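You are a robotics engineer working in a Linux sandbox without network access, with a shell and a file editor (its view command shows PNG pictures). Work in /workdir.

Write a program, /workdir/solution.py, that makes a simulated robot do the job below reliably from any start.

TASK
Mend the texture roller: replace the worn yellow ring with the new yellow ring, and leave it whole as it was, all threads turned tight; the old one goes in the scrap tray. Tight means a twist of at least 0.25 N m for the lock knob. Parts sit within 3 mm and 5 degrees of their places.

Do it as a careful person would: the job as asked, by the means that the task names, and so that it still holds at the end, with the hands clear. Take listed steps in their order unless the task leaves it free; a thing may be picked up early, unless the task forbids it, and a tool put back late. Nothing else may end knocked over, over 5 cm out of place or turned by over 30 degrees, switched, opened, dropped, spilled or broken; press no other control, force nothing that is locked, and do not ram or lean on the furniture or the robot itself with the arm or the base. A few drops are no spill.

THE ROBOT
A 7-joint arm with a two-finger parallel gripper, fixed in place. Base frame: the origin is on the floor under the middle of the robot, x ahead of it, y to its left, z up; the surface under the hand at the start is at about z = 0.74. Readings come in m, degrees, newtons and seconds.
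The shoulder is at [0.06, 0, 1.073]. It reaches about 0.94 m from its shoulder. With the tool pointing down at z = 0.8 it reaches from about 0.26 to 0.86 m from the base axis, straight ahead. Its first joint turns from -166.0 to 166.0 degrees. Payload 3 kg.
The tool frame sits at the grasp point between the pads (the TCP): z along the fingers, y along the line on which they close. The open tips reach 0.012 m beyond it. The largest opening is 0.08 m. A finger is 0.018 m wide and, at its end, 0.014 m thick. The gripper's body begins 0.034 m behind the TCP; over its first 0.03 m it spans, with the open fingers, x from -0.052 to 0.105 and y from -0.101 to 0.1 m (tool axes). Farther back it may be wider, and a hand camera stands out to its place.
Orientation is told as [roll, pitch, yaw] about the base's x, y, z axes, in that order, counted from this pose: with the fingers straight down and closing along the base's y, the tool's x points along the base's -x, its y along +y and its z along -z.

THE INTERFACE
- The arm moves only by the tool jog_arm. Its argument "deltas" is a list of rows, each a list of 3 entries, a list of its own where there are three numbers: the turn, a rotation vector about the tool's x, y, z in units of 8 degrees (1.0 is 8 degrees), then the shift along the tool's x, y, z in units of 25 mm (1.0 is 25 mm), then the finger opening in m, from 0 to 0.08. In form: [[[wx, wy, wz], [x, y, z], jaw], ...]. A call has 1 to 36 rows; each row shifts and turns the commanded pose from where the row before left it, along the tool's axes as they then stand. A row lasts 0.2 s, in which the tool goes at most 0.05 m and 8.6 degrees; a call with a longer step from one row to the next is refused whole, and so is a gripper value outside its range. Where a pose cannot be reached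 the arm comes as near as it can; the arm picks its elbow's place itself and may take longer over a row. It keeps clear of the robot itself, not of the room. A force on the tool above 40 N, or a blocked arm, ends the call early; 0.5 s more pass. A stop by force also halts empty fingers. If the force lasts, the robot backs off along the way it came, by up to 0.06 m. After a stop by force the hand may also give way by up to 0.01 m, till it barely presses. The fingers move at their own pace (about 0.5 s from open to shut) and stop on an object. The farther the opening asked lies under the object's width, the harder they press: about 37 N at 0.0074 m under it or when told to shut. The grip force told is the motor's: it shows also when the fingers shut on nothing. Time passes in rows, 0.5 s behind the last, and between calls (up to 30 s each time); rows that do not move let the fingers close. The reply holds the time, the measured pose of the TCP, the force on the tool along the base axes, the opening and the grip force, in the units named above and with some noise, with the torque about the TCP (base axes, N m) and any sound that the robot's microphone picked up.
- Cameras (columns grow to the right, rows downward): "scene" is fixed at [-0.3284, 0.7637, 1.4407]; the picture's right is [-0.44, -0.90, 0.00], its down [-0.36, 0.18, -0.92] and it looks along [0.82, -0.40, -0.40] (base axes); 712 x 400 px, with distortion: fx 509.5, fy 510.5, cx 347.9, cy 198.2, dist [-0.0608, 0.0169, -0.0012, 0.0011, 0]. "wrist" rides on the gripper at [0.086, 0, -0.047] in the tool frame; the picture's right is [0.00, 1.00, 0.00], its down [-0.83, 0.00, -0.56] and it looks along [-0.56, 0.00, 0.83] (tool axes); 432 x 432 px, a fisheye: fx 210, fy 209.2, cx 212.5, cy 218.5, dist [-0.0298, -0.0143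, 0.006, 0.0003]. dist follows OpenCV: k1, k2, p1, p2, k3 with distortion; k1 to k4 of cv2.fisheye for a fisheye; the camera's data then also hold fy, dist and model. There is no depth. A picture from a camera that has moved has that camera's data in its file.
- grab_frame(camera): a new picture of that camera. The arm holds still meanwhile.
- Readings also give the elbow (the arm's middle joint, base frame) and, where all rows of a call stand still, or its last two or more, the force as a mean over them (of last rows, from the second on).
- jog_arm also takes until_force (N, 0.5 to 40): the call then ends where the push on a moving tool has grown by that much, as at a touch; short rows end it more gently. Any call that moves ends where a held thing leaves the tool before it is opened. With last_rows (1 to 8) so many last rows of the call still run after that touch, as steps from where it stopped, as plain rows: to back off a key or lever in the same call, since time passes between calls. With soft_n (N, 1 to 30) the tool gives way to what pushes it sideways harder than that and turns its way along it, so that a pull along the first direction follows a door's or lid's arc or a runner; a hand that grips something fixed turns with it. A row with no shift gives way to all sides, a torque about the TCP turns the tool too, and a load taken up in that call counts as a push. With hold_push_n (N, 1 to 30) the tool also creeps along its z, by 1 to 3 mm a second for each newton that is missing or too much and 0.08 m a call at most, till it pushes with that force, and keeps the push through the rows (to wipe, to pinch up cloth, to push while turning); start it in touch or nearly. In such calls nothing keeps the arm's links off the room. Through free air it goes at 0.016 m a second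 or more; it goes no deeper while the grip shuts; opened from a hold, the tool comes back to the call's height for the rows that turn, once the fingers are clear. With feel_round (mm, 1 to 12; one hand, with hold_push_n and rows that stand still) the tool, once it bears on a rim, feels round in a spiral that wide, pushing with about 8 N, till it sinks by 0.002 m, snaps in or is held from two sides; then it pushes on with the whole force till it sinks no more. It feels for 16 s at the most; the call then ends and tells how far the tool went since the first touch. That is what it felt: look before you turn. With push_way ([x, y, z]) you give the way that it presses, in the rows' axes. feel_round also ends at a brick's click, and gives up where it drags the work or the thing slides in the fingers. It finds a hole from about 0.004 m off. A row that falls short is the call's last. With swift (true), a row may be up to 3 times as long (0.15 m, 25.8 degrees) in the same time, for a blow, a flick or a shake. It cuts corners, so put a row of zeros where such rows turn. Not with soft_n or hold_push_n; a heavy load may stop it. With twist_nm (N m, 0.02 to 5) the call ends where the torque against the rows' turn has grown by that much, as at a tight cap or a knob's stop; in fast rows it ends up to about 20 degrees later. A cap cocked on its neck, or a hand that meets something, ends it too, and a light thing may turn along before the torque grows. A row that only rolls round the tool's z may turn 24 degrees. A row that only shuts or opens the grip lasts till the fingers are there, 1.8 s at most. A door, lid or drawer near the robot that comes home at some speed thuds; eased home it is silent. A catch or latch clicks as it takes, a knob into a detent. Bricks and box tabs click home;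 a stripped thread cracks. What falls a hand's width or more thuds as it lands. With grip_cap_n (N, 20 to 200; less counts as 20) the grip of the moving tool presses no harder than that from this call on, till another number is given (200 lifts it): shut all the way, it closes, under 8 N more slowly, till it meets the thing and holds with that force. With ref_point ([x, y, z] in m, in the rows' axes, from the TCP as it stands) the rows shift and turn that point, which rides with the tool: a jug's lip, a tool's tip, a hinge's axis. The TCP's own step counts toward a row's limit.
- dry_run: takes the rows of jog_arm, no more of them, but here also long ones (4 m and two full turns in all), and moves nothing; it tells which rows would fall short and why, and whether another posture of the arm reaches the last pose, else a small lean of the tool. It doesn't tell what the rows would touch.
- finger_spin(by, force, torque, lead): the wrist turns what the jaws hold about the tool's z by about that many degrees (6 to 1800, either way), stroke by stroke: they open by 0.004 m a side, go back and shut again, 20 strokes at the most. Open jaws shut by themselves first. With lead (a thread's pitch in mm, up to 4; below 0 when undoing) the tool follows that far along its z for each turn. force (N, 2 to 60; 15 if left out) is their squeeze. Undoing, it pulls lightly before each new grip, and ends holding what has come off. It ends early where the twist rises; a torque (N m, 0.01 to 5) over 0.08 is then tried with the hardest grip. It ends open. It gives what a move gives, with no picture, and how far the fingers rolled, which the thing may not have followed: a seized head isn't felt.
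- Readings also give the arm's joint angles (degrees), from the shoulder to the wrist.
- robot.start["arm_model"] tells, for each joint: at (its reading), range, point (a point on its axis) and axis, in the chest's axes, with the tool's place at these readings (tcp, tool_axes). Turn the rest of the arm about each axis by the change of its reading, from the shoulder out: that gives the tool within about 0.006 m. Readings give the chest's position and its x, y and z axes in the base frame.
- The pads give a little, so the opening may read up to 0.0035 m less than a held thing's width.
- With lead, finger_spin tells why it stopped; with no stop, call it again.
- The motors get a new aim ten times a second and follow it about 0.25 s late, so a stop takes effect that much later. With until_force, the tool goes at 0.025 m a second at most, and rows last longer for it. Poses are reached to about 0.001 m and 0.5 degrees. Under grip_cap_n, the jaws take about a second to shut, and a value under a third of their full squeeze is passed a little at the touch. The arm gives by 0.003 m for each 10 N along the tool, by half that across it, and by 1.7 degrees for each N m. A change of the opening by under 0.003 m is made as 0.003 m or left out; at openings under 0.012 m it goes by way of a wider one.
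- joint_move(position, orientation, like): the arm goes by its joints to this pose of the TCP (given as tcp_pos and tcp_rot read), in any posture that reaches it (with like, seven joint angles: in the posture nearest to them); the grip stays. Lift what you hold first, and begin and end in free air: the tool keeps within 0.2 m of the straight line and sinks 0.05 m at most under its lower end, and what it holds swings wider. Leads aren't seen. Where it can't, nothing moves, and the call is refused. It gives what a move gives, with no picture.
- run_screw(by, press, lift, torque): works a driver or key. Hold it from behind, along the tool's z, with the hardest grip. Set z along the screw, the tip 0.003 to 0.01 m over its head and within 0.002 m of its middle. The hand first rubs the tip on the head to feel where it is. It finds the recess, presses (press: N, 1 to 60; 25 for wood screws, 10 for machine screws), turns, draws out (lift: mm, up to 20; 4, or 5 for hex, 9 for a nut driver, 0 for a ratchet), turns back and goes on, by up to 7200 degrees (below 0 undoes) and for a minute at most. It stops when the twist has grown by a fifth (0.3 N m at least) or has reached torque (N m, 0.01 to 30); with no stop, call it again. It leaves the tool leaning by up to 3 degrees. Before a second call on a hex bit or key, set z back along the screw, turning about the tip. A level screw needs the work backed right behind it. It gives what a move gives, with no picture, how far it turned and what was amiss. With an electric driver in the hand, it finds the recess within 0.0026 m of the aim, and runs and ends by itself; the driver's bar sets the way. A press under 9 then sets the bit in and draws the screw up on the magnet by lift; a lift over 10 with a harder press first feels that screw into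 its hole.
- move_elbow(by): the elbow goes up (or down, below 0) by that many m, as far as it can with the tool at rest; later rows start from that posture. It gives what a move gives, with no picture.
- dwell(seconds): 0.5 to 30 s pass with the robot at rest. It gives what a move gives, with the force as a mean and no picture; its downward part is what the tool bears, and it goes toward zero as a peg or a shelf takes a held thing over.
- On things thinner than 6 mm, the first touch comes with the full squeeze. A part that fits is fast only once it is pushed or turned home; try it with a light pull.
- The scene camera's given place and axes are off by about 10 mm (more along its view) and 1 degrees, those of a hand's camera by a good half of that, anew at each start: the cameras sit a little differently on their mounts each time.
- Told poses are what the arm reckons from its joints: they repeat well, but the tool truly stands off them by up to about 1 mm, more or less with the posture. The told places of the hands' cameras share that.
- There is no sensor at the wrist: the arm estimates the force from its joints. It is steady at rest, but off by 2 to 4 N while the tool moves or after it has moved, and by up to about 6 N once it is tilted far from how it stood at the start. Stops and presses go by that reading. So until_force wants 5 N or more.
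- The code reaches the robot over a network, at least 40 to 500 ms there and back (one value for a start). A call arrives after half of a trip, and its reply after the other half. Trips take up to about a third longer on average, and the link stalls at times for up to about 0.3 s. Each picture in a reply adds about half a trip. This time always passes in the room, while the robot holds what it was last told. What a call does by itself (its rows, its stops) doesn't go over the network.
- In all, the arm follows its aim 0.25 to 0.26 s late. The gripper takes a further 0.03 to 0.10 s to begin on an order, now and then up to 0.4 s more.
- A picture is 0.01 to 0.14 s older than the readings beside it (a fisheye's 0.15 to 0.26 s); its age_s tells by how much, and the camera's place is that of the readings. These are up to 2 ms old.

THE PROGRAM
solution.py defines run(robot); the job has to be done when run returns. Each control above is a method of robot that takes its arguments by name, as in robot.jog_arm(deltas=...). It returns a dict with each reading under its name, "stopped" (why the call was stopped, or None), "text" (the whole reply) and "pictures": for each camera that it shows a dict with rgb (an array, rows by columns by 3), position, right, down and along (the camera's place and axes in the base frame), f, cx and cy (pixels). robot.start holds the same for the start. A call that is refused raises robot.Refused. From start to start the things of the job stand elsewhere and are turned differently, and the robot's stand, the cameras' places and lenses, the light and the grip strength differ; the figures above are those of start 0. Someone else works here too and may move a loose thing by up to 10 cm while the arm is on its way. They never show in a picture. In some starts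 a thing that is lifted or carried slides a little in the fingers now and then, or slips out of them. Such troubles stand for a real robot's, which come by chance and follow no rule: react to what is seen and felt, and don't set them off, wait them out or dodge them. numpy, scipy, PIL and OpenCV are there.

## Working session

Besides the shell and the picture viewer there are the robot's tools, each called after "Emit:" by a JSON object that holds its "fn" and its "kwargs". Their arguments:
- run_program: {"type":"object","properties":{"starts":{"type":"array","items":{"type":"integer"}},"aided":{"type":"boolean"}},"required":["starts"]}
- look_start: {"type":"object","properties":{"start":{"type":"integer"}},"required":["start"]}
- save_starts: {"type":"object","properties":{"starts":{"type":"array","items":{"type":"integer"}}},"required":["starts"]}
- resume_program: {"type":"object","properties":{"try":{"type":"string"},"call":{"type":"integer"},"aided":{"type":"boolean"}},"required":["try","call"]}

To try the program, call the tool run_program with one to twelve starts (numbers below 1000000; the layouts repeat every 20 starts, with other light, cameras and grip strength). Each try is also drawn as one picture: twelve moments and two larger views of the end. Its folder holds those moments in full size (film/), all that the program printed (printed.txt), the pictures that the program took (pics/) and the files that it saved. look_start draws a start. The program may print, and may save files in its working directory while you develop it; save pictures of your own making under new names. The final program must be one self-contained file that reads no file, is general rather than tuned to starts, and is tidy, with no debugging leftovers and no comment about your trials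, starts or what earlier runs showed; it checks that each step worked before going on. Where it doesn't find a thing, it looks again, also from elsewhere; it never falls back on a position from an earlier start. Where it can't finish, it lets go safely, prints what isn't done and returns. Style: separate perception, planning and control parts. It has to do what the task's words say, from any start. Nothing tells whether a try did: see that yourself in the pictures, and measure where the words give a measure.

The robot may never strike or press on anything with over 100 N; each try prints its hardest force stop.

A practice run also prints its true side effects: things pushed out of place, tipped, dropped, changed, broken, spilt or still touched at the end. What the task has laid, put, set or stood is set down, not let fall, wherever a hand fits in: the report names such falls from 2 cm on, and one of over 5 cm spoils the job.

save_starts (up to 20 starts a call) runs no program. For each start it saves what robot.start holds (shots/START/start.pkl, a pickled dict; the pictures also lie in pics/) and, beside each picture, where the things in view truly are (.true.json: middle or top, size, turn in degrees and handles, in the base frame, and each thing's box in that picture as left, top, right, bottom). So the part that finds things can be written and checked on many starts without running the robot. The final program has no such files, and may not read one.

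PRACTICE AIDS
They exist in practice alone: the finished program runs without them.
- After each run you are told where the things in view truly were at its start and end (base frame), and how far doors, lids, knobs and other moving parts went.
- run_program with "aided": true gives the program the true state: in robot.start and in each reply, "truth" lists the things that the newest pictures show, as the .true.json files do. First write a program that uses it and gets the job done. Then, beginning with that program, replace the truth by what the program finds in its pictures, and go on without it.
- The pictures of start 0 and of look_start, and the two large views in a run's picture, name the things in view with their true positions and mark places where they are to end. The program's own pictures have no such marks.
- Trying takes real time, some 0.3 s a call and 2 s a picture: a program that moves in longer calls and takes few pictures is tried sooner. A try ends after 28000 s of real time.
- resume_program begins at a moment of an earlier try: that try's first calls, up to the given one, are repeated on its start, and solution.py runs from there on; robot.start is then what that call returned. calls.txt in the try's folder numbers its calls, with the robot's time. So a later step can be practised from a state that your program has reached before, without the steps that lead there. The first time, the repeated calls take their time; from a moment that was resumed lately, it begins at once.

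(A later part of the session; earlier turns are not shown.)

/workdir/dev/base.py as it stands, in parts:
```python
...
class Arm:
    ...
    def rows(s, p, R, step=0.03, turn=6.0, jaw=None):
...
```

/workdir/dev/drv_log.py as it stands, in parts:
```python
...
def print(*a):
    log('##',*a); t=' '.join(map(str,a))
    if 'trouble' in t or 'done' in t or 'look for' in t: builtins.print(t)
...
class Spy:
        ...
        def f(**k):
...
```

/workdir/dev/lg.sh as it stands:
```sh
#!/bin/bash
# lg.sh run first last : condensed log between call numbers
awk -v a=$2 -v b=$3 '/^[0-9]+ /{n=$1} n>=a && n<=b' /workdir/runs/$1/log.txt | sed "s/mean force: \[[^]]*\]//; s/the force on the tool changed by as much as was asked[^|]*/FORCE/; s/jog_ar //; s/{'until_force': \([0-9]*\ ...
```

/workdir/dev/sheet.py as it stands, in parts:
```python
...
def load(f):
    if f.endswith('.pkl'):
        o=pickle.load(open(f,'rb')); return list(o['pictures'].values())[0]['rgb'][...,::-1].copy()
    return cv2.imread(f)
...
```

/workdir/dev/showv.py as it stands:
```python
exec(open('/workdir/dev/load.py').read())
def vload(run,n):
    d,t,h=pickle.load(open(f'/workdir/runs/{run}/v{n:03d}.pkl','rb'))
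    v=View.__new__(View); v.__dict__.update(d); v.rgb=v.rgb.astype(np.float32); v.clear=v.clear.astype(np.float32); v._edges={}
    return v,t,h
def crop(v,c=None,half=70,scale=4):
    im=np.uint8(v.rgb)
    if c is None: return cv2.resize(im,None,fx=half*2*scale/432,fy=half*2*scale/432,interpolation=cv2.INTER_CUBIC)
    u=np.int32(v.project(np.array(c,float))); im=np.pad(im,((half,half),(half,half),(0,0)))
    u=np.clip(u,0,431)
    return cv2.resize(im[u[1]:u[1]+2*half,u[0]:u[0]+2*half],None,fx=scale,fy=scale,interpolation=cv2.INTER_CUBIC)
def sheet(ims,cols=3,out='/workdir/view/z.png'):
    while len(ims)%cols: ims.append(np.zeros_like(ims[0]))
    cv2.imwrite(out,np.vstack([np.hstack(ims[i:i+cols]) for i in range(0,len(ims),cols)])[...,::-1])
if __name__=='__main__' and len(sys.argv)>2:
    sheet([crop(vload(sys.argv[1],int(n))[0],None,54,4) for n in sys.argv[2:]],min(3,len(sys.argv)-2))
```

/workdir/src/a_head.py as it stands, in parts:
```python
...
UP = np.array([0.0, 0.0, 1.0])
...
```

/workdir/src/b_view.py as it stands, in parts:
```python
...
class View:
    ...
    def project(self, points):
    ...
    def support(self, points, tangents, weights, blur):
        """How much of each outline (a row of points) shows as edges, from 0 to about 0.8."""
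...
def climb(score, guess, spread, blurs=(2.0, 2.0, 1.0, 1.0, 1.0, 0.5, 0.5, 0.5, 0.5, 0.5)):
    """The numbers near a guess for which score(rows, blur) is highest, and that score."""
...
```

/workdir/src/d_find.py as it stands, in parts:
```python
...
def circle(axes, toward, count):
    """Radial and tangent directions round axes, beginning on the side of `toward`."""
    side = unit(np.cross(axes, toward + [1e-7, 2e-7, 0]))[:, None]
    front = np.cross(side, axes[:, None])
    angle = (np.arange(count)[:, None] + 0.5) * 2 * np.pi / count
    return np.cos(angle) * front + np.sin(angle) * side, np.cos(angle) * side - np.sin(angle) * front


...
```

```bash
cd /workdir && nproc; for s in 18 0 5 9 10 13 15 4; do echo $s $(stat -c %y runs/010_start$s/solution.py | cut -c12-19) $(stat -c %y runs/010_start$s/log.txt | cut -c12-19) $(stat -c %y runs/010_start$s/v003.pkl | cut -c12-19) $(stat -c %y runs/010_start$s/film.png | cut -c12-19); done; head -5 runs/010_start0/calls.txt | cut -c1-200; echo; dev/lg.sh 010_start18 66 102 230 | grep -v "^[0-9]* 1  t" | grep -v fit_disc | head -50; echo; dev/lg.sh 010_start5 134 141 200 | head -20
```

```text
2
18 21:18:07 21:25:39 21:18:12 00:00:00
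0 21:18:09 21:36:40 21:18:16 00:00:00
5 21:17:46 21:27:24 21:17:56 00:00:00
9 21:17:46 21:37:00 21:17:55 00:00:00
10 21:18:09 21:37:48 21:18:15 00:00:00
13 21:17:46 21:38:22 21:17:56 00:00:00
15 21:17:47 21:38:32 21:17:55 00:00:00
4 21:18:12 22:19:39 21:18:19 00:00:00
1 4.4 s jog_arm
2 5.5 s dwell
3 5.6 s grab_frame
4 9.4 s jog_arm
5 10.5 s dwell

67 1 {'grip_cap_n': 40} t322 [0.6519,0.0474,0.8718] [0.5,46.0,-135.1] F [-0.2,-0.4,0.4] w 0.0528   
68 10 uf15 t324 [0.6523,0.0472,0.9182] [0.4,46.0,-135.1] F [0.8,0.0,-2.0] w 0.0528   
     plan carry h 45 lean 46 cost 0.17 [ 0.5644 -0.0404  0.7588] [ -75.   64.   42.  130.  -86.   -9. -191.]
70 5  t328 [0.5643,-0.0402,0.9407] [-0.1,46.0,-135.0] F [1.1,0.7,1.0] w 0.0528   
71 5  t329 [0.5646,-0.0401,0.8198] [-0.1,46.1,-135.1] F [0.8,-2.2,0.6] w 0.0528   
73 PICTURE [ -91.   69.   58.  137.  -84.    7. -196.]
74 12 uf6 t336 [0.5649,-0.0406,0.7659] [-0.1,46.3,-135.1] F [1.6,0.3,0.9] w 0.0528 stopped in row 12: FORCE
##   trouble: the upper red ring did not come to rest at the expected height
75 6  t338 [0.5658,-0.0407,0.9397] [-0.1,46.2,-135.1] F [0.5,0.5,-1.6] w 0.0528   
## lay the upper red ring down
     plan spot h 45 lean 46 cost 0.55 [ 0.5408 -0.0165  0.7588] [ -85.   74.   49.  131. -112.    3. -173.]
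     plan carry h 45 lean 46 cost 0.30 [ 0.5403 -0.0174  0.757 ] [ -85.   74.   49.  131. -112.    3. -174.]
76 2  t340 [0.5406,-0.0183,0.9396] [-0.1,45.8,-135.2] F [1.0,0.3,0.6] w 0.0528   
77 5  t342 [0.541,-0.0179,0.8166] [-0.1,45.8,-135.2] F [-0.3,0.8,-1.6] w 0.0528   
79 PICTURE [ -88.   64.   54.  138.  -98.    2. -180.]
80 11 uf6 t349 [0.5409,-0.0184,0.7661] [-0.1,45.8,-135.2] F [1.2,-0.4,2.6] w 0.0528 stopped in row 11: FORCE
## take off the top spacer
     plan grip h 45 lean 46 cost 2.47 [0.6528 0.0475 0.8603] [ -74.   71.   63.  124.  -89.   12. -178.]
82 6  t352 [0.5402,-0.0184,0.9402] [-0.1,45.7,-135.2] F [-0.6,1.7,-2.6] w 0.0638   
83 5  t354 [0.6522,0.0474,0.9398] [-0.2,45.8,-135.2] F [-1.0,1.1,-0.7] w 0.0638   
85 PICTURE [ -78.   59.   71.  130.  -69.   12. -188.]
     plan spot h 45 lean 46 cost 0.73 [ 0.4448 -0.0165  0.7563] [-104.   78.   47.  145. -121.   10. -179.]
     find_stud None
86 2  t359 [0.6522,0.0476,0.9006] [-0.1,45.9,-135.2] F [1.8,-1.5,1.7] w 0.0638   
87 10 uf6 t362 [0.6518,0.0473,0.8594] [-0.1,45.8,-135.2] F [-0.4,0.7,-0.1] w 0.0638   
91 1 {'grip_cap_n': 40} t366 [0.6528,0.0476,0.8608] [-0.1,45.8,-135.2] F [-1.1,0.6,-1.8] w 0.038   
92 12 uf15 t369 [0.6534,0.0488,0.9165] [-0.1,45.8,-135.2] F [2.1,-0.5,-1.2] w 0.038   
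     plan carry h 45 lean 46 cost 1.15 [ 0.4448 -0.0164  0.7568] [-61.  32.  44. 148. 116.  23.  -5.]
94 8  t373 [0.4685,-0.0092,0.9392] [-0.1,45.8,-134.8] F [1.3,0.0,1.4] w 0.038  out of reach,approached as far as the arm can: row 8 (row 8: the arm would meet the robot's body; short by 0.025 m and 0.0 degrees) 
##   trouble: the hand did not get to its place
## lay the top spacer down
     plan spot h 45 lean 46 cost 0.77 [0.4448 0.0075 0.7563] [-103.   80.   48.  145. -128.   13. -172.]
     plan carry h 45 lean 46 cost 0.33 [0.4448 0.0076 0.7568] [-103.   80.   48.  145. -128.   13. -172.]
##   trouble: the hand did not get to its place
## lay the top spacer down
     plan spot h 45 lean 46 cost 0.77 [0.4448 0.0075 0.7563] [-103.   80.   48.  145. -128.   13. -172.]
     plan carry h 45 lean 46 cost 0.33 [0.4448 0.0076 0.7568] [-103.   80.   48.  145. -128.   13. -172.]
##   trouble: the hand did not get to its place
## lay the top spacer down
     plan spot h 45 lean 46 cost 0.77 [0.4448 0.0075 0.7563] [-103.   80.   48.  145. -128.   13. -172.]
     plan carry h 45 lean 46 cost 0.33 [0.4448 0.0076 0.7568] [-103.   80.   48.  145. -128.   13. -172.]
##   trouble: the hand did not get to its place
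## lay the top spacer down
     plan spot h 45 lean 46 cost 0.77 [0.4448 0.0075 0.7563] [-103.   80.   48.  145. -128.   13. -172.]
     plan carry h 45 lean 46 cost 0.33 [0.4448 0.0076 0.7568] [-103.   80.   48.  145. -128.   13. -172.]
##   trouble: the hand did not get to its place
## lay the top spacer down
     plan spot h 45 lean 46 cost 0.77 [0.4448 0.0075 0.7563] [-103.   80.   48.  145. -128.   13. -172.]
     plan carry h 45 lean 46 cost 0.33 [0.4448 0.0076 0.7568] [-103.   80.   48.  145. -128.   13. -172.]
##   trouble: the hand did not get to its place

134 1  t459 [0.3503,0.6527,0.8142] [-0.3,46.0,-90.3] F [-1.0,0.5,0.5] w 0.0788   
135 1  t460 [0.3486,0.6528,0.8137] [-0.3,45.9,-90.2] F [0.5,1.1,0.0] w 0.0788   
136 1 {'grip_cap_n': 40} t462 [0.3496,0.6521,0.8136] [0.2,45.9,-90.1] F [2.5,0.9,-0.3] w 0.0544   
137 22 uf15 t467 [0.3483,0.6536,0.9191] [0.0,45.9,-90.1] F [1.4,2.2,-0.3] w 0.0544   
138 1  t468 [0.3489,0.6537,0.94] [0.0,45.8,-90.1] F [-0.9,0.8,-2.0] w 0.0544   
     plan carry h 165 lean 46 cost 1.54 [0.2168 0.4228 0.7586] [  7.  45.  46. 134.  17.  35.  48.]
139 joint_move REFUSED it found no way there; nothing moved
##   trouble: joint_move was refused: it found no way there; nothing moved
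## lay the worn yellow ring down
     plan spot h 90 lean 0 cost 1.16 [0.2135 0.4233 0.756 ] [  50.   27.   15.  143.  -30.   13. -178.]
     plan carry h 165 lean 46 cost 1.54 [0.2168 0.4228 0.7586] [  7.  45.  46. 134.  17.  35.  48.]
140 joint_move REFUSED it found no way there; nothing moved
##   trouble: joint_move was refused: it found no way there; nothing moved
## lay the worn yellow ring down
     plan spot h 90 lean 0 cost 1.16 [0.2135 0.4233 0.756 ] [  50.   27.   15.  143.  -30.   13. -178.]
     plan carry h 165 lean 46 cost 1.54 [0.2168 0.4228 0.7586] [  7.  45.  46. 134.  17.  35.  48.]
141 joint_move REFUSED it found no way there; nothing moved
##   trouble: joint_move was refused: it found no way there; nothing moved
## lay the worn yellow ring down
     plan spot h 90 lean 0 cost 1.16 [0.2135 0.4233 0.756 ] [  50.   27.   15.  143.  -30.   13. -178.]
```

```bash
cd /workdir && for s in 10 13 4; do grep -n -B4 -A12 "left the fingers" runs/010_start$s/log.txt | sed "s/mean force: \[[^]]*\]//; s/the force on the tool changed by as much as was asked[^|]*/FORCE/; s/jog_ar //; s/{'until_force': \([0-9]*\)}/uf\1/; s/, /,/g" | grep -v "plan \|-- call\|confirm\|PICTURE" | cut -c1-200 | cut -d- -f2- ; echo ======; done | head -120
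```

```text
312 1  t753 [0.4051,0.6155,0.7555] [0.1,46.1,-14.8] F [2.0,1.7,2.3] w 0.0721   
313 1  t753 [0.4053,0.6151,0.7565] [0.1,46.0,-14.8] F [1.0,0.6,1.4] w 0.0721   
314 1 {'grip_cap_n': 40} t755 [0.405,0.6154,0.7564] [-0.3,45.7,-15.1] F [1.6,-0.2,1.0] w 0.0458   
315 7  t756 [0.4048,0.6164,0.8385] [-0.1,45.5,-15.1] F [1.6,0.2,3.3] w 0.0 stopped in row 4: the held thing left the tool; the commanded pose is now the measured one  
424:##   trouble: the part has left the fingers
316 1  t757 [0.4053,0.6166,0.8387] [-0.3,45.6,-15.2] F [-0.7,-1.0,0.7] w 0.07   
317 4  t758 [0.4048,0.6165,0.9396] [-0.4,45.5,-15.3] F [2.7,-1.2,1.5] w 0.07   
## look for the end flange
318 1  t760 [0.4049,0.6166,0.94] [-0.3,45.5,-15.3] F [2.3,-1.4,1.5] w 0.0801   
319 joint_ 0  t761 [0.3968,0.5973,0.9327] [10.4,19.4,43.8] F [1.1,1.0,0.3] w 0.0801   [44. 45. 19. 73.  2. 80. 16.]
320 joint_ 0  t763 [0.405,0.5958,0.9608] [-2.9,14.5,100.0] F [-0.2,0.8,1.6] w 0.0801   [ 49.  38.  18.  79. -23.  76. -27.]
321 joint_ 0  t765 [0.4049,0.6169,1.02] [0.2,34.9,161.0] F [1.9,0.8,-0.5] w 0.0801   [ 53.  32.  20.  86. -49.  72. -71.]
322 1  t766 [0.4048,0.6168,1.0198] [-0.4,35.1,160.5] F [1.5,1.7,0.6] w 0.0801   
     fit_disc is_on_top metal 0.23 moved [ 3.  -4.1  0. ] tilt 0.0 red ring err [ 1.6 -4.8 15. ] tilt 0
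======
69 10 uf15 t309 [0.2998,0.652,0.919] [0.0,45.8,-75.4] F [0.7,-1.5,-1.5] w 0.0528   
70 1  t310 [0.2991,0.6525,0.9418] [0.0,45.8,-75.3] F [3.0,-0.5,0.5] w 0.0535   
71 9  t311 [0.2994,0.6453,0.9418] [0.1,45.8,-75.3] F [2.3,-1.2,-0.1] w 0.0 stopped in row 1: the held thing left the tool; the commanded pose is now the measured one  
100:##   trouble: the part has left the fingers
72 1  t312 [0.2997,0.6453,0.9419] [0.0,45.8,-75.3] F [1.9,-1.2,0.8] w 0.07   
## look for the upper red ring
73 1  t313 [0.2997,0.6453,0.9419] [0.0,45.8,-75.3] F [2.0,-1.1,0.7] w 0.0799   
74 17  t317 [0.2993,0.6456,1.0198] [0.0,35.0,169.4] F [0.9,2.1,-0.2] w 0.0799   
     fit_disc is_on_top red 0.66 moved [ 0.2  0.8 -0. ] tilt 0.0 red ring err [-0.4  1.5 -0. ] tilt 0
## take off the upper red ring
77 3  t321 [0.2965,0.6563,0.9401] [-0.1,46.1,165.1] F [1.8,-0.5,1.0] w 0.0799   
======
51 6 uf15 t280 [0.3215,-0.5325,0.9155] [0.1,45.8,44.9] F [1.7,1.2,-5.0] w 0.0476   
52 1  t281 [0.3214,-0.5317,0.9391] [0.1,45.8,44.9] F [0.0,0.5,-4.5] w 0.0476   
53 6  t282 [0.2954,-0.4274,0.9401] [-0.5,46.1,44.6] F [1.9,1.7,-5.4] w 0.0 stopped in row 5: the held thing left the tool; the commanded pose is now the measured one heard: thud 
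73:##   trouble: the part has left the fingers
54 1  t284 [0.2957,-0.4273,0.9401] [-0.4,46.1,44.6] F [2.0,1.6,-5.2] w 0.07   
## look for the end flange
55 1  t284 [0.2957,-0.4273,0.9401] [-0.4,46.1,44.6] F [2.0,1.5,-5.3] w 0.08   
56 3  t286 [0.2958,-0.4273,1.0193] [-0.1,34.8,38.9] F [0.6,-0.1,-4.6] w 0.08   
     fit_disc is_on_top metal 0.43 moved [-1.1  4.3  0. ] tilt 0.0 red ring err [-0.6  5.  15. ] tilt 0
     find_lying metal [(array([ 0.3046,-0.4595, 0.745 ]),0.74),(array([ 0.4803,-0.5747, 0.745 ]),0.33)]
## take off the upper red ring
-
130 1  t432 [0.3239,-0.5306,0.8131] [-0.2,46.2,45.1] F [-1.0,1.1,-3.1] w 0.0788   
131 1  t433 [0.3245,-0.5316,0.8138] [0.4,45.9,45.2] F [0.0,1.9,-3.5] w 0.0788   
132 1 {'grip_cap_n': 40} t435 [0.3245,-0.5316,0.8137] [0.4,45.9,45.1] F [-0.3,1.4,-3.5] w 0.0544   
133 22 uf15 t438 [0.3241,-0.5312,0.8657] [0.4,45.8,45.3] F [2.6,-1.8,-3.4] w 0.0158 stopped in row 12: the held thing left the tool; the commanded pose is now the measured one  
194:##   trouble: the part has left the fingers
134 1  t439 [0.3241,-0.5314,0.8658] [0.3,45.9,45.2] F [1.5,0.4,-3.4] w 0.0698   
135 3  t440 [0.3236,-0.5311,0.9402] [0.4,45.8,45.3] F [1.8,-0.9,-4.5] w 0.0698   
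## look for the worn yellow ring
136 1  t441 [0.3236,-0.5314,0.9404] [0.4,45.8,45.3] F [1.7,-1.0,-4.2] w 0.0798   
137 3  t443 [0.3236,-0.5307,1.0202] [0.0,35.1,36.3] F [0.0,0.7,-4.2] w 0.0798   
     fit_disc is_on_top yellow 0.60 moved [ 0.2 -0.1 -0. ] tilt 0.0 worn yellow ring err [-0.3  0.6 -0. ] tilt 0
## take off the worn yellow ring
-
319 16 uf6 t796 [0.4736,-0.5726,0.7551] [0.2,0.3,14.9] F [0.6,-0.8,-1.5] w 0.0622   
320 1  t797 [0.4738,-0.574,0.7562] [-0.2,0.0,14.9] F [1.0,0.7,-2.3] w 0.0622   
321 1 {'grip_cap_n': 40} t798 [0.4738,-0.5739,0.7559] [-0.2,0.0,14.9] F [1.0,0.7,-2.2] w 0.039   
322 7  t801 [0.4748,-0.5742,0.939] [-0.3,0.0,14.9] F [2.5,1.1,-1.9] w 0.0 stopped in row 7: the held thing left the tool; the commanded pose is now the measured one heard: thud 
449:##   trouble: the part has left the fingers
323 1  t802 [0.4749,-0.5743,0.9393] [-0.3,0.0,14.9] F [2.7,1.1,-1.7] w 0.07   
## look for the lock knob
324 1  t803 [0.4749,-0.5743,0.9393] [-0.3,0.0,14.9] F [2.6,1.1,-1.6] w 0.08   
325 7  t805 [0.475,-0.5744,1.0205] [0.1,35.0,46.1] F [0.3,0.4,-2.3] w 0.08   
     fit_disc is_on_top black 0.27 moved [ 7.5 -5.1  0. ] tilt 0.0 end flange err [ 7.1 -5.4 15. ] tilt 0
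     find_lying black [(array([ 0.4812,-0.4386, 0.75  ]),0.45)]
## put on the lock knob
======
```

```bash
cd /workdir && dev/lg.sh 010_start4 328 400 230 | grep -v "^[0-9]* [0-9]*  t" | grep -v "plan \|PICT" | head -70
```

```text
     fit_disc confirm black 0.42 moved [ 0.9 -0.1  0. ] tilt 0.0 lock knob err [0.1 0.3 0. ] tilt 180
332 16 uf6 t822 [0.4819,-0.4386,0.7562] [-0.1,0.0,44.9] F [0.7,0.0,-1.4] w 0.064   
333 1 {'grip_cap_n': 40} t824 [0.4818,-0.4384,0.7559] [-0.1,0.0,44.9] F [0.6,0.0,-1.5] w 0.0384   
     fit_disc look_at_hold black 0.29 moved [-0.7 -0.1  1.2] tilt 0.1 lock knob err [ 0.4 -0.1  0.6] tilt 180
     fit_disc look_at_hold black 0.29 moved [ 1.3 -1.1  1. ] tilt 8.7 lock knob err [ 1.8 -1.3  1.6] tilt 180
339 12 uf6 t835 [0.3214,-0.5332,0.9024] [0.0,0.0,44.9] F [2.6,-1.0,-2.5] w 0.0384   
##   trouble: the lock knob did not meet the stud
## lay the lock knob down
     fit_disc look_at_hold black 0.29 moved [-0.4 -0.5  0.1] tilt 0.0 lock knob err [-0.4 -0.3  1.1] tilt 180
     fit_disc look_at_hold black 0.31 moved [-2.4  1.5  2. ] tilt 13.3 lock knob err [-2.8  1.2  3.1] tilt 180
345 12 uf6 t848 [0.1856,-0.5481,0.7581] [-0.1,0.0,44.9] F [1.4,-1.1,-0.5] w 0.0384   
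346 15 uf6 t850 [0.1861,-0.548,0.7558] [-0.1,0.0,44.9] F [1.4,-1.2,-1.2] w 0.0384 stopped in row 7: FORCE
## put on the lock knob
     fit_disc confirm black 0.39 moved [0.7 1.8 0. ] tilt 0.0 lock knob err [0.2 0.5 0. ] tilt 180
353 16 uf6 t862 [0.1868,-0.5478,0.7551] [-0.1,0.0,44.9] F [1.3,-1.3,-1.5] w 0.0644   
355 1 {'grip_cap_n': 40} t865 [0.1864,-0.5476,0.7562] [-0.1,0.0,44.9] F [1.1,-1.2,-1.9] w 0.0384   
     fit_disc look_at_hold black 0.29 moved [-1.  -1.1  1.6] tilt 0.0 lock knob err [-0.1 -0.1  2. ] tilt 180
     fit_disc look_at_hold black 0.30 moved [ 0.4 -0.9  1.1] tilt 6.8 lock knob err [ 0.3 -0.9  3. ] tilt 180
362 12 uf6 t876 [0.3221,-0.5327,0.9021] [-0.1,0.0,44.8] F [-0.2,-2.2,-1.9] w 0.0384   
##   trouble: the lock knob did not meet the stud
## lay the lock knob down
     fit_disc look_at_hold black 0.25 moved [-0.6 -0.4  0.1] tilt 0.0 lock knob err [-1.3 -0.7  1.9] tilt 180
     fit_disc look_at_hold black 0.30 moved [-1.7  1.3  1.7] tilt 11.8 lock knob err [-3.1  0.6  3.6] tilt 180
368 12 uf6 t890 [0.1874,-0.5724,0.7576] [-0.1,0.0,44.8] F [-0.5,0.8,-1.6] w 0.0384   
369 15 uf6 t892 [0.1868,-0.573,0.7561] [-0.1,0.0,44.9] F [0.1,-0.2,-0.8] w 0.0384 stopped in row 6: FORCE
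## put on the lock knob
     fit_disc confirm black 0.38 moved [1.4 0.6 0. ] tilt 0.0 lock knob err [-0.   0.3  0. ] tilt 180
376 16 uf6 t904 [0.1865,-0.5719,0.7555] [0.0,-0.1,44.9] F [1.6,-1.4,-2.0] w 0.0644   
378 1 {'grip_cap_n': 40} t907 [0.1875,-0.5725,0.7568] [-0.1,0.0,44.9] F [1.3,-2.3,-2.1] w 0.0384   
     fit_disc look_at_hold black 0.28 moved [-1.3 -1.5  2. ] tilt 0.0 lock knob err [-0.8 -0.7  1.5] tilt 180
     fit_disc look_at_hold black 0.32 moved [-0.6 -0.9  1.5] tilt 5.4 lock knob err [-1.4 -1.6  2.9] tilt 180
387 12 uf6 t920 [0.3228,-0.5325,0.9028] [0.0,0.0,44.8] F [0.0,-3.0,-1.6] w 0.0384   
##   trouble: the lock knob did not meet the stud
## lay the lock knob down
     fit_disc look_at_hold black 0.21 moved [-2.  -2.1  2.7] tilt 0.3 lock knob err [-3.  -2.9  4.4] tilt 180
     fit_disc look_at_hold black 0.29 moved [-2.3  0.7  0.9] tilt 11.4 lock knob err [-5.3 -2.2  5.4] tilt 180
393 12 uf6 t934 [0.192,-0.5214,0.7569] [0.2,-0.1,44.9] F [0.3,-1.2,-0.2] w 0.0384   
394 15 uf6 t936 [0.1919,-0.5219,0.7567] [0.2,-0.1,44.9] F [-0.4,-0.2,-0.3] w 0.0384 stopped in row 5: FORCE
## put on the lock knob
     fit_disc confirm black 0.39 moved [6.2 2.9 0. ] tilt 0.0 lock knob err [0.7 0.6 0. ] tilt 180
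```

```bash
cd /workdir && dev/lg.sh 010_start4 401 440 250 | grep -v "^[0-9]* [0-9]*  t" | grep -v "plan \|PICT" | head -30; grep PICT runs/010_start4/log.txt | cut -d' ' -f1 | tr '\n' ' '; cat > /tmp/a.py <<'E'
__name__='x'
exec(open('/workdir/dev/showv.py').read())
ims=[]
for n in (9,41,318,331,337,343):
    import os
    if not os.path.exists(f'/workdir/runs/010_start4/v{n:03d}.pkl'):
        n=min((int(f[-7:-4]) for f in glob.glob('/workdir/runs/010_start4/v*.pkl')),key=lambda k:abs(k-n))
    v,t,h=vload('010_start4',n); k=[x for x in t if x['name']=='lock knob'][0]; print(n,k)
    v.rgb=255*(v.rgb/255)**0.5
    ims.append(crop(v,k['centre'],55,4))
sheet(ims)
E
python3 /tmp/a.py
```

```text
401 16 uf6 t948 [0.191,-0.5224,0.7557] [0.2,-0.1,44.9] F [1.5,0.9,-2.7] w 0.0644   
402 1 {'grip_cap_n': 40} t950 [0.1908,-0.522,0.7554] [0.1,-0.1,44.8] F [1.2,0.0,-1.4] w 0.0384   
     fit_disc look_at_hold black 0.31 moved [-1.1  0.1  0.7] tilt 0.3 lock knob err [-0.4  0.1  0.3] tilt 180
     fit_disc look_at_hold black 0.37 moved [0.5 1.9 1.9] tilt 25.8 lock knob err [0.1 2.  2.2] tilt 180
410 12 uf6 t961 [0.3218,-0.5343,0.9092] [0.1,0.0,44.5] F [2.3,0.2,-3.2] w 0.0384 stopped in row 6: FORCE
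411 4 {'feel_round': 4,'hold_push_n': 8} t968 [0.3212,-0.5334,0.8982] [-0.4,0.0,44.6] F [2.3,-0.7,-1.8] w 0.0384 stopped in row 4: it sank and bears again,or is held from two sides; the commanded pose is now the measured one |the tool went since the 
412 finger 0 {'by': 540.0,'lead': 1.5,'force': 25,'torque': 0.5} t999 [0.321,-0.5336,0.8977] [0.3,-0.1,-136.2] F [-1.2,-0.2,-2.4] w 0.0584  |fingers rolled: 540.0|strokes: 4 [-36.  24. -29. 118.  17.  42.  61.]
## turn the lock knob tight
413 2 uf8 t1000 [0.3214,-0.5331,0.9026] [0.2,0.4,-136.2] F [0.0,-0.1,-3.1] w 0.0584   
414 finger 0 {'by': 900.0,'lead': 1.5,'force': 25,'torque': 0.5} t1063 [0.3208,-0.5335,0.9023] [0.7,0.1,-136.8] F [0.8,-0.1,-1.7] w 0.0582  |fingers rolled: 900.0|strokes: 6 [-30.  24. -35. 118.  21.  43.  59.]
415 1 uf8 t1064 [0.3208,-0.5336,0.9021] [-0.3,-0.1,-136.8] F [1.7,-0.2,-1.0] w 0.0582   
419 finger 0 {'by': 900.0,'lead': 1.5,'force': 25,'torque': 0.5} t1130 [0.3209,-0.5337,0.9005] [0.7,0.2,-137.3] F [1.5,1.8,-1.6] w 0.0584  |fingers rolled: 900.0|strokes: 6 [-29.  25. -36. 117.  22.  43.  59.]
420 1 uf8 t1131 [0.322,-0.5328,0.9015] [-0.3,0.0,-137.3] F [0.4,0.6,-2.0] w 0.0584   
424 finger 0 {'by': 900.0,'lead': 1.5,'force': 25,'torque': 0.5} t1197 [0.3218,-0.5327,0.9018] [-0.1,0.1,-137.8] F [1.2,-0.1,-1.7] w 0.0592  |fingers rolled: 900.0|strokes: 6 [-28.  26. -37. 117.  22.  44.  60.]
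425 1 uf8 t1198 [0.3211,-0.5336,0.9017] [-0.1,0.1,-137.8] F [1.2,-0.7,-1.9] w 0.0592   
426 finger 0 {'by': 900.0,'lead': 1.5,'force': 25,'torque': 0.5} t1261 [0.3212,-0.5338,0.9017] [-0.6,0.7,-137.9] F [1.0,0.5,-2.3] w 0.0584  |fingers rolled: 900.0|strokes: 6 [-29.  26. -36. 116.  22.  46.  59.]
427 1 uf8 t1262 [0.3213,-0.5336,0.9017] [0.0,0.3,-137.9] F [1.0,2.1,-2.6] w 0.0584   
428 finger 0 {'by': 900.0,'lead': 1.5,'force': 25,'torque': 0.5} t1325 [0.3209,-0.5339,0.9022] [0.4,-0.1,-138.9] F [0.1,0.3,-3.8] w 0.0582  |fingers rolled: 900.0|strokes: 6 [-28.  25. -37. 117.  22.  44.  60.]
429 1 uf8 t1326 [0.3215,-0.5332,0.9022] [-0.1,-0.3,-138.9] F [0.3,0.8,-3.8] w 0.0582   
430 finger 0 {'by': 900.0,'lead': 1.5,'force': 25,'torque': 0.5} t1390 [0.321,-0.5335,0.9031] [0.0,-0.1,-138.7] F [1.1,-1.3,-1.5] w 0.0582  |fingers rolled: 900.0|strokes: 6 [-28.  26. -37. 117.  22.  44.  60.]
##   trouble: the lock knob does not get tight
## turn the lock knob tight
433 10 uf8 t1394 [0.3217,-0.5326,0.9014] [0.0,-0.1,-138.7] F [2.0,-0.1,-1.3] w 0.0782   
435 finger 0 {'by': 900.0,'lead': 1.5,'force': 25,'torque': 0.5} t1459 [0.3212,-0.5331,0.9033] [0.3,0.7,-139.5] F [0.5,0.8,-1.5] w 0.0582  |fingers rolled: 900.0|strokes: 6 [-29.  25. -37. 117.  22.  45.  60.]
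436 1 uf8 t1460 [0.3211,-0.5331,0.902] [-0.1,0.1,-139.5] F [-0.2,0.4,-1.3] w 0.0582   
437 finger 0 {'by': 900.0,'lead': 1.5,'force': 25,'torque': 0.5} t1523 [0.321,-0.534,0.9021] [0.3,0.2,-140.6] F [-0.8,-0.9,-2.3] w 0.0582  |fingers rolled: 900.0|strokes: 6 [-28.  26. -37. 117.  22.  44.  62.]
438 1 uf8 t1524 [0.3215,-0.5334,0.901] [-0.2,0.1,-140.6] F [-1.2,-0.4,-2.6] w 0.0582   
440 finger 0 {'by': 900.0,'lead': 1.5,'force': 25,'torque': 0.5} t1588 [0.3215,-0.5338,0.9021] [0.1,0.3,-140.3] F [1.1,0.8,-2.4] w 0.0582  |fingers rolled: 900.0|strokes: 6 [-28.  26. -37. 117.  22.  44.  62.]
3 6 9 12 15 18 21 37 44 58 61 70 77 86 93 103 110 120 127 139 142 156 164 173 182 189 197 203 216 224 235 241 252 258 268 275 285 293 301 308 318 327 331 337 344 352 359 367 375 382 392 400 406 9 {'name': 'lock knob', 'centre': [0.322, -0.534, 0.893], 'size': [0.04, 0.04, 0.02], 'yaw': -135.0, 'tilt': 0, 'foot_top_z': [0.883, 0.903]}
44 {'name': 'lock knob', 'centre': [0.475, -0.574, 0.75], 'size': [0.04, 0.04, 0.02], 'yaw': -85.0, 'tilt': 0, 'foot_top_z': [0.74, 0.76]}
318 {'name': 'lock knob', 'centre': [0.475, -0.574, 0.75], 'size': [0.04, 0.04, 0.02], 'yaw': -85.0, 'tilt': 0, 'foot_top_z': [0.74, 0.76]}
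331 {'name': 'lock knob', 'centre': [0.482, -0.439, 0.75], 'size': [0.04, 0.04, 0.02], 'yaw': 89.0, 'tilt': 180, 'foot_top_z': [0.74, 0.76]}
337 {'name': 'lock knob', 'centre': [0.32, -0.533, 0.934], 'size': [0.04, 0.04, 0.02], 'yaw': 89.0, 'tilt': 180, 'foot_top_z': [0.924, 0.944]}
344 {'name': 'lock knob', 'centre': [0.185, -0.549, 0.808], 'size': [0.04, 0.04, 0.02], 'yaw': 89.0, 'tilt': 180, 'foot_top_z': [0.798, 0.818]}
```

View /workdir/view/z.png

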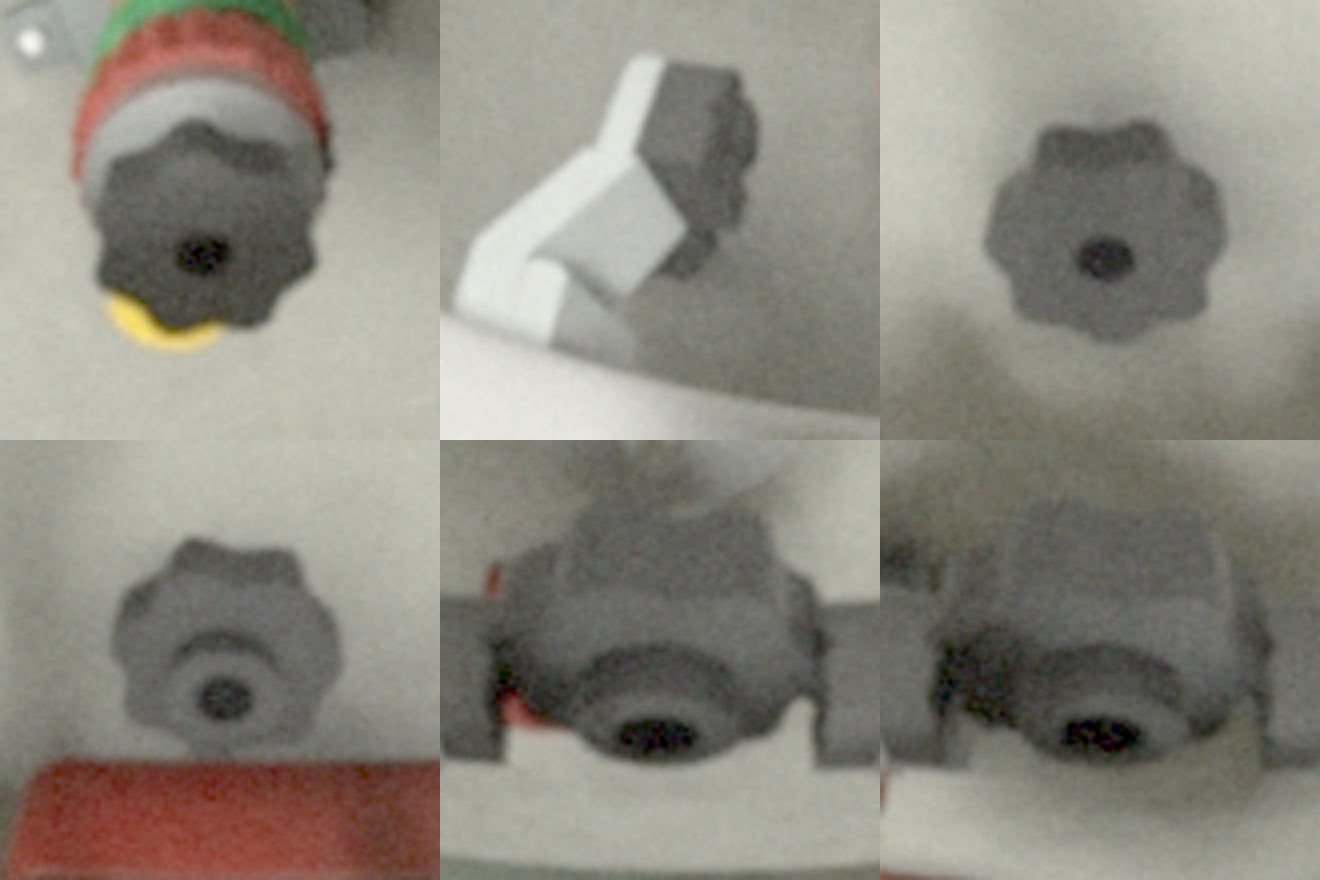

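```bash
cd /workdir && cat > /tmp/a.py <<'E'
__name__='x'
exec(open('/workdir/dev/showv.py').read())
seen={}
for f in sorted(glob.glob('/workdir/runs/010_*/v*.pkl')):
    d,t,h=pickle.load(open(f,'rb'))
    for x in t or []:
        if x.get('tilt',0)>3 and x['name']!='leaflet': seen.setdefault((f.split('/')[3],x['name'],x['tilt']),[]).append(f[-7:-4])
for k,v in seen.items(): print(k,v[:8])
v,t,h=vload('010_start10',18)
ims=[]
for run,n in (('010_start9',18),('010_start13',18)):
    v,t,h=vload(run,n); k=[x for x in t if x['name']=='leaflet']; print(k)
    ims.append(crop(v,np.array(k[0]['centre']),110,3) if k else crop(v,None,110,3))
sheet(ims,2)
E
python3 /tmp/a.py
```

```text
('010_start18', 'red ring', 4) ['079']
('010_start4', 'lock knob', 180) ['327', '331', '337', '344', '352', '359', '367', '375']
[{'name': 'leaflet', 'centre': [0.757, 0.664, 0.873], 'size': [0.42, 0.193, 0.265], 'yaw': -55.0, 'tilt': 0, 'foot_top_z': [0.74, 1.005]}]
[{'name': 'leaflet', 'centre': [0.308, 0.963, 0.873], 'size': [0.42, 0.193, 0.265], 'yaw': 13.0, 'tilt': 0, 'foot_top_z': [0.74, 1.005]}]
```

View /workdir/view/z.png

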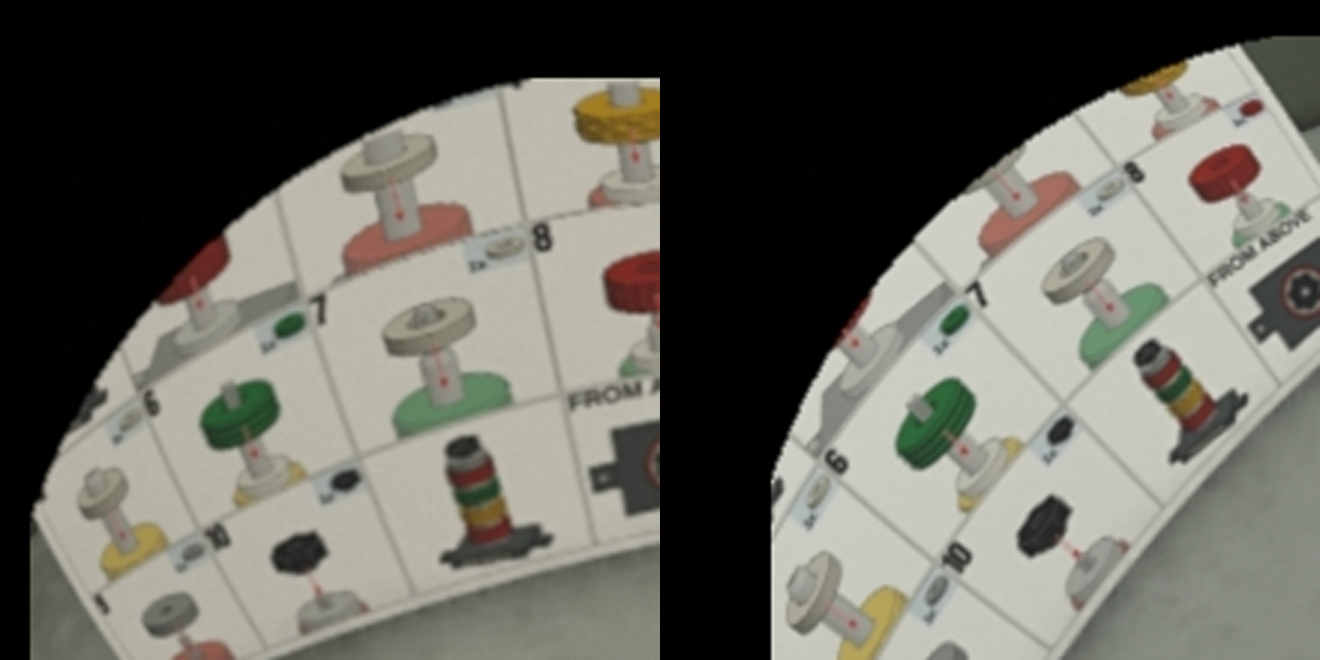

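```bash
cd /workdir && dev/lg.sh 010_start18 72 80 200 | grep fit_disc; echo; for s in 0 5 9 10 13 15 4; do grep "look_at_hold" runs/010_start$s/log.txt | grep -v black | awk 'NR%2==1' | python3 -c "
import sys,re
for l in sys.stdin:
    m=re.findall(r'\[([^]]*)\]',l); a=[float(x) for x in m[0].split()]; b=[float(x) for x in m[1].split()] if len(m)>1 else [0]
    if max(map(abs,a))>2 or max(map(abs,b))>2 or not l.strip().endswith('tilt 0'): print($s,l.strip()[22:])
"; done; grep -h "feel_round" runs/010_*/log.txt | sed 's/.*stopped in row 4: //' | cut -c1-60 | sort | uniq -c;  grep -h "feel_round" runs/010_*/log.txt | tail -3 | cut -c100-; grep -h "finger 0" runs/010_start{0,9,10,13,15}/log.txt | sed 's/mean force[^|]*//' | cut -d' ' -f1,5,13,14,16,24- | cut -c1-150
```

```text
     fit_disc look_at_hold red 0.55 moved [0.1 1.  1.8] tilt 0.5 red ring err [ 0.  -0.7  1.7] tilt 1
     fit_disc look_at_hold red 0.55 moved [-0.  -0.  -0.1] tilt 1.2 red ring err [-0.  -0.7  1.6] tilt 1
     fit_disc look_at_hold red 0.52 moved [ 0.2  0.2 -4.9] tilt 0.5 red ring err [ 0.  -0.4  2.3] tilt 4
     fit_disc look_at_hold red 0.53 moved [-0.5 -0.3 -0.4] tilt 3.3 red ring err [-0.4 -0.7  1.9] tilt 4

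0 metal 0.72 moved [0.4 0.3 0.6] tilt 0.3 end flange err [-0.7 -2.2  0.5] tilt 0
0 green 0.60 moved [0.4 0.1 2.4] tilt 0.2 green ring err [-0.  -1.4  1.9] tilt 0
0 metal 0.72 moved [0.6 0.9 0.7] tilt 0.1 end flange err [-0.1 -2.2  0.8] tilt 0
5 red 0.50 moved [ 0.2 -0.2  3.7] tilt 0.3 red ring err [-0.1  0.2  2.5] tilt 0
5 pale 0.59 moved [ 0.  -0.5  1.8] tilt 0.2 white spacer err [0.8 0.8 2.1] tilt 0
5 green 0.59 moved [ 0.5 -0.2  2.8] tilt 0.1 green ring err [0.5 1.2 3.1] tilt 0
5 pale 0.58 moved [0.3 0.2 2.7] tilt 0.2 white spacer err [0.6 1.4 2.4] tilt 1
9 red 0.50 moved [ 0.2 -2.7  0.9] tilt 0.4 red ring err [ 0.3 -0.4  0.7] tilt 0
9 yellow 0.56 moved [-0.5 -0.2  0.4] tilt 0.5 new yellow ring err [ 0.7 -0.4 -0.3] tilt 1
10 red 0.57 moved [ 0.1  0.3 -0.1] tilt 0.1 red ring err [-0.4  0.4  2.2] tilt 0
10 green 0.62 moved [ 1.1 -0.2  1.8] tilt 0.3 green ring err [-0.2  0.8  1.9] tilt 1
13 metal 0.69 moved [ 0.1 -0.8  0.4] tilt 0.5 end flange err [-1.3  0.5  1.1] tilt 1
13 yellow 0.68 moved [-1.3  1.9 -7.1] tilt 0.2 worn yellow ring err [-0.9 -0.6 -0. ] tilt 1
13 yellow 0.61 moved [ 0.2  1.1 -0.2] tilt 0.9 worn yellow ring err [ 0.8  0.4 -0.2] tilt 1
15 red 0.60 moved [-0.5  0.1  1.8] tilt 0.3 red ring err [-0.9 -0.   2.6] tilt 0
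15 yellow 0.64 moved [-0.5  0.7 -5.6] tilt 0.2 worn yellow ring err [-0.1 -0.6  1.3] tilt 3
15 yellow 0.59 moved [-0.3  0.5  2. ] tilt 0.1 new yellow ring err [-1.  -0.9  2.1] tilt 0
15 pale 0.69 moved [-0.3 -0.2  1.3] tilt 0.4 white spacer err [-0.2 -0.5  2.2] tilt 0
4 pale 0.75 moved [-2.2 -2.3  0.2] tilt 0.2 white spacer err [0.2 0.1 1.3] tilt 1
4 pale 0.70 moved [-0.2 -0.2  1.3] tilt 0.6 white spacer err [0.  0.4 0.6] tilt 1
4 red 0.57 moved [-0.6 -0.2  1.3] tilt 0.6 red ring err [0.1 0.1 1.7] tilt 1
     17 it sank and bears again, or is held from two sides; the comm
F [-0.6, -2.8, 0.6] w 0.0528 stopped in row 4: it sank and bears again, or is held from two sides; the commanded pose is now the measured one mean force: [2.78, -0.66, 5.47]|the tool went since the first touch: [0.0007, 0.0006, 0.0] 
F [3.1, 1.6, 0.9] w 0.0528 stopped in row 4: it sank and bears again, or is held from two sides; the commanded pose is now the measured one mean force: [3.17, 1.19, 5.98]|the tool went since the first touch: [0.0005, -0.0006, 0.0001] 
 [-0.7, 0.8, 0.0] w 0.0384 stopped in row 4: it sank and bears again, or is held from two sides; the commanded pose is now the measured one mean force: [-0.62, 0.71, 6.86]|the tool went since the first touch: [0.001, -0.0009, -0.0032] 
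25 -900.0, [0.7821, 0.2155, [0.8, 0.0586  |fingers rolled: -740.0|strokes: 5 [   4.   50.   19.   70.  -18.   63. -175.]
27 -900.0, [0.7816, 0.2151, [0.2, 0.0586  |fingers rolled: -740.0|strokes: 5 [  -4.   52.   32.   71.  -28.   63. -191.]
29 -900.0, [0.7817, 0.2155, [0.2, 0.0387 it has come off its thread and is still held fingers rolled: -720.0|strokes: 5 [  -5.   52.   34.   70.  -29.
306 540.0, [0.7821, 0.2148, [-0.1, 0.0605  |fingers rolled: 540.0|strokes: 4 [22. 48. -8. 71.  7. 62. 74.]
309 900.0, [0.7813, 0.2144, [-0.3, 0.0605  |fingers rolled: 900.0|strokes: 6 [23. 48. -9. 71.  7. 61. 74.]
311 900.0, [0.7812, 0.2152, [0.0, 0.0598  |fingers rolled: 809.0|strokes: 7 [16. 48.  1. 72. -1. 60. 20.]
313 900.0, [0.7808, 0.2153, [0.0, 0.0608 the twist at the wrist rose to the torque asked for |fingers rolled: 1.0|strokes: 2 [18. 48. -1. 72.  1. 61. 
24 -900.0, [0.5693, 0.4268, [0.1, 0.0586  |fingers rolled: -770.0|strokes: 5 [  -1.   43.   49.   98.  -38.   57. -198.]
26 -900.0, [0.5693, 0.4274, [0.2, 0.0586  |fingers rolled: -900.0|strokes: 6 [  -1.   43.   49.   98.  -38.   57. -198.]
28 -900.0, [0.5691, 0.4277, [-0.3, 0.0387 it has come off its thread and is still held fingers rolled: -540.0|strokes: 4 [  -2.   43.   50.   98.  -38
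284 540.0, [0.5698, 0.4273, [0.3, 0.0586  |fingers rolled: 540.0|strokes: 4 [-85. -64. 106.  96.  65.  73.  97.]
286 900.0, [0.5698, 0.4276, [0.8, 0.0586  |fingers rolled: 900.0|strokes: 6 [-84. -66. 105.  96.  68.  73.  96.]
288 900.0, [0.5695, 0.4269, [0.0, 0.0586 the twist at the wrist rose to the torque asked for |fingers rolled: 749.0|strokes: 7 [-93. -50. 123.  97.  4
24 -900.0, [0.2992, 0.7052, [0.5, 0.0588  |fingers rolled: -770.0|strokes: 5 [  44.   54.   40.   74.  -36.   65. -187.]
26 -900.0, [0.2992, 0.706, [0.6, 0.0588  |fingers rolled: -720.0|strokes: 5 [  43.   55.   44.   73.  -39.   67. -186.]
28 -900.0, [0.2989, 0.7052, [0.3, 0.0388 it has come off its thread and is still held fingers rolled: -730.0|strokes: 5 [  41.   55.   46.   73.  -40.
362 540.0, [0.2993, 0.7053, [-0.8, 0.0609  |fingers rolled: 540.0|strokes: 4 [ 64.  46.  11.  75. -10.  60.  47.]
364 900.0, [0.2993, 0.7055, [0.8, 0.0609  |fingers rolled: 900.0|strokes: 6 [63. 46. 11. 76. -9. 58. 47.]
366 900.0, [0.2989, 0.7057, [0.1, 0.0605 the twist at the wrist rose to the torque asked for |fingers rolled: 783.0|strokes: 7 [ 51.  51.  30.  74. -2
25 -900.0, [0.2997, 0.6544, [0.9, 0.0607  |fingers rolled: -760.0|strokes: 5 [  34.   48.   47.   89.  -39.   60. -189.]
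27 -900.0, [0.2996, 0.6553, [0.2, 0.0607  |fingers rolled: -720.0|strokes: 5 [  32.   49.   50.   89.  -42.   62. -188.]
29 -900.0, [0.2993, 0.6552, [0.3, 0.0399 it has come off its thread and is still held fingers rolled: -720.0|strokes: 5 [  31.   49.   52.   88.  -42.
334 540.0, [0.2993, 0.6549, [0.0, 0.0587  |fingers rolled: 540.0|strokes: 4 [ 70.  36.  -1.  91.   0.  53. 101.]
336 900.0, [0.2997, 0.655, [-0.1, 0.0587  |fingers rolled: 900.0|strokes: 6 [ 70.  37.   0.  91.   0.  52. 101.]
340 900.0, [0.2993, 0.6551, [0.0, 0.0587 the twist at the wrist rose to the torque asked for |fingers rolled: 744.0|strokes: 8 [ 50.  40.  24.  91. -1
26 -900.0, [0.3214, -0.7458, [0.7, 0.0587  |fingers rolled: -900.0|strokes: 6 [ -74.   60.    8.   50.   -8.   71. -159.]
28 -900.0, [0.3217, -0.7469, [0.4, 0.0587  |fingers rolled: -900.0|strokes: 6 [ -74.   59.    8.   51.   -7.   70. -160.]
30 -900.0, [0.3217, -0.7464, [0.1, 0.0386 it has come off its thread and is still held fingers rolled: -390.0|strokes: 3 [ -77.   59.   12.   50.  -11
312 540.0, [0.3218, -0.7461, [-0.5, 0.0587  |fingers rolled: 540.0|strokes: 4 [-60.  62. -21.  49.  19.  73.  73.]
314 900.0, [0.3221, -0.7459, [-0.3, 0.0587  |fingers rolled: 900.0|strokes: 6 [-59.  62. -23.  50.  21.  72.  73.]
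316 900.0, [0.3215, -0.7459, [0.0, 0.0587 the twist at the wrist rose to the torque asked for |fingers rolled: 754.0|strokes: 7 [-68.  59.  -5.  52.  
```

```bash
cd /workdir && cat > /tmp/a.py <<'E'
__name__='x'
exec(open('/workdir/dev/showv.py').read())
# measure the knob's circles (radius, height) from the upside-down pictures
rad,tan=circle(UP[None],np.ones((1,3)),48)
V=[vload('010_start4',n) for n in (331,352,375,400)]
for name,r0,z0 in (('hub top',.011,.76),('hub foot',.011,.754),('bore',.005,.76)):
    out=[]
    for v,t,h in V:
        c=np.array([x for x in t if x['name']=='lock knob'][0]['centre'])
        def score(rows,blur): return v.support(rows[:,None,:3]+rows[:,3,None,None]*rad,tan,np.ones(48),blur)
        b,s=climb(score,np.r_[c[:2],z0,r0],[.001,.001,0,.001]); out.append('%s r %.1f s %.2f'%(((b[:2]-c[:2])*1e3).round(1),b[3]*1e3,s))
    print(name,out)
ims=[]
for run,n in (('010_start4',352),('010_start4',367),('010_start4',18),('010_start4',3),('010_start0',18),('010_start9',3)):
    v,t,h=vload(run,n); k=[x for x in t if x['name']=='lock knob'][0]
    v.rgb=255*(v.rgb/255)**0.5
    im=crop(v,k['centre'],44,5); u0=np.int32(v.project(np.array(k['centre'])))-44
    sg=-1 if k['tilt']>90 else 1
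    for r,z in ((.0193,.01),(.0193,-.004),(.011,-.01)):
        for q in v.project(np.array(k['centre'])+r*rad[0]+sg*z*UP): cv2.circle(im,tuple(np.int32((q-u0+.5)*5)),1,(255,0,0),-1)
    ims.append(im)
sheet(ims)
E
python3 /tmp/a.py
```

```text
hub top ['[0.  0.4] r 4.9 s 0.77', '[1.5 0.8] r 11.0 s 0.34', '[1.2 0.8] r 10.9 s 0.39', '[1.  0.7] r 10.2 s 0.38']
hub foot ['[0.2 0.1] r 10.2 s 0.38', '[0.  0.2] r 10.2 s 0.40', '[-0.3 -0. ] r 10.2 s 0.41', '[0.7 0.1] r 10.2 s 0.38']
bore ['[-0.   0.4] r 4.9 s 0.77', '[0.3 0.3] r 4.8 s 0.74', '[-0.1  0.1] r 4.9 s 0.72', '[0.9 0.4] r 4.8 s 0.73']
```

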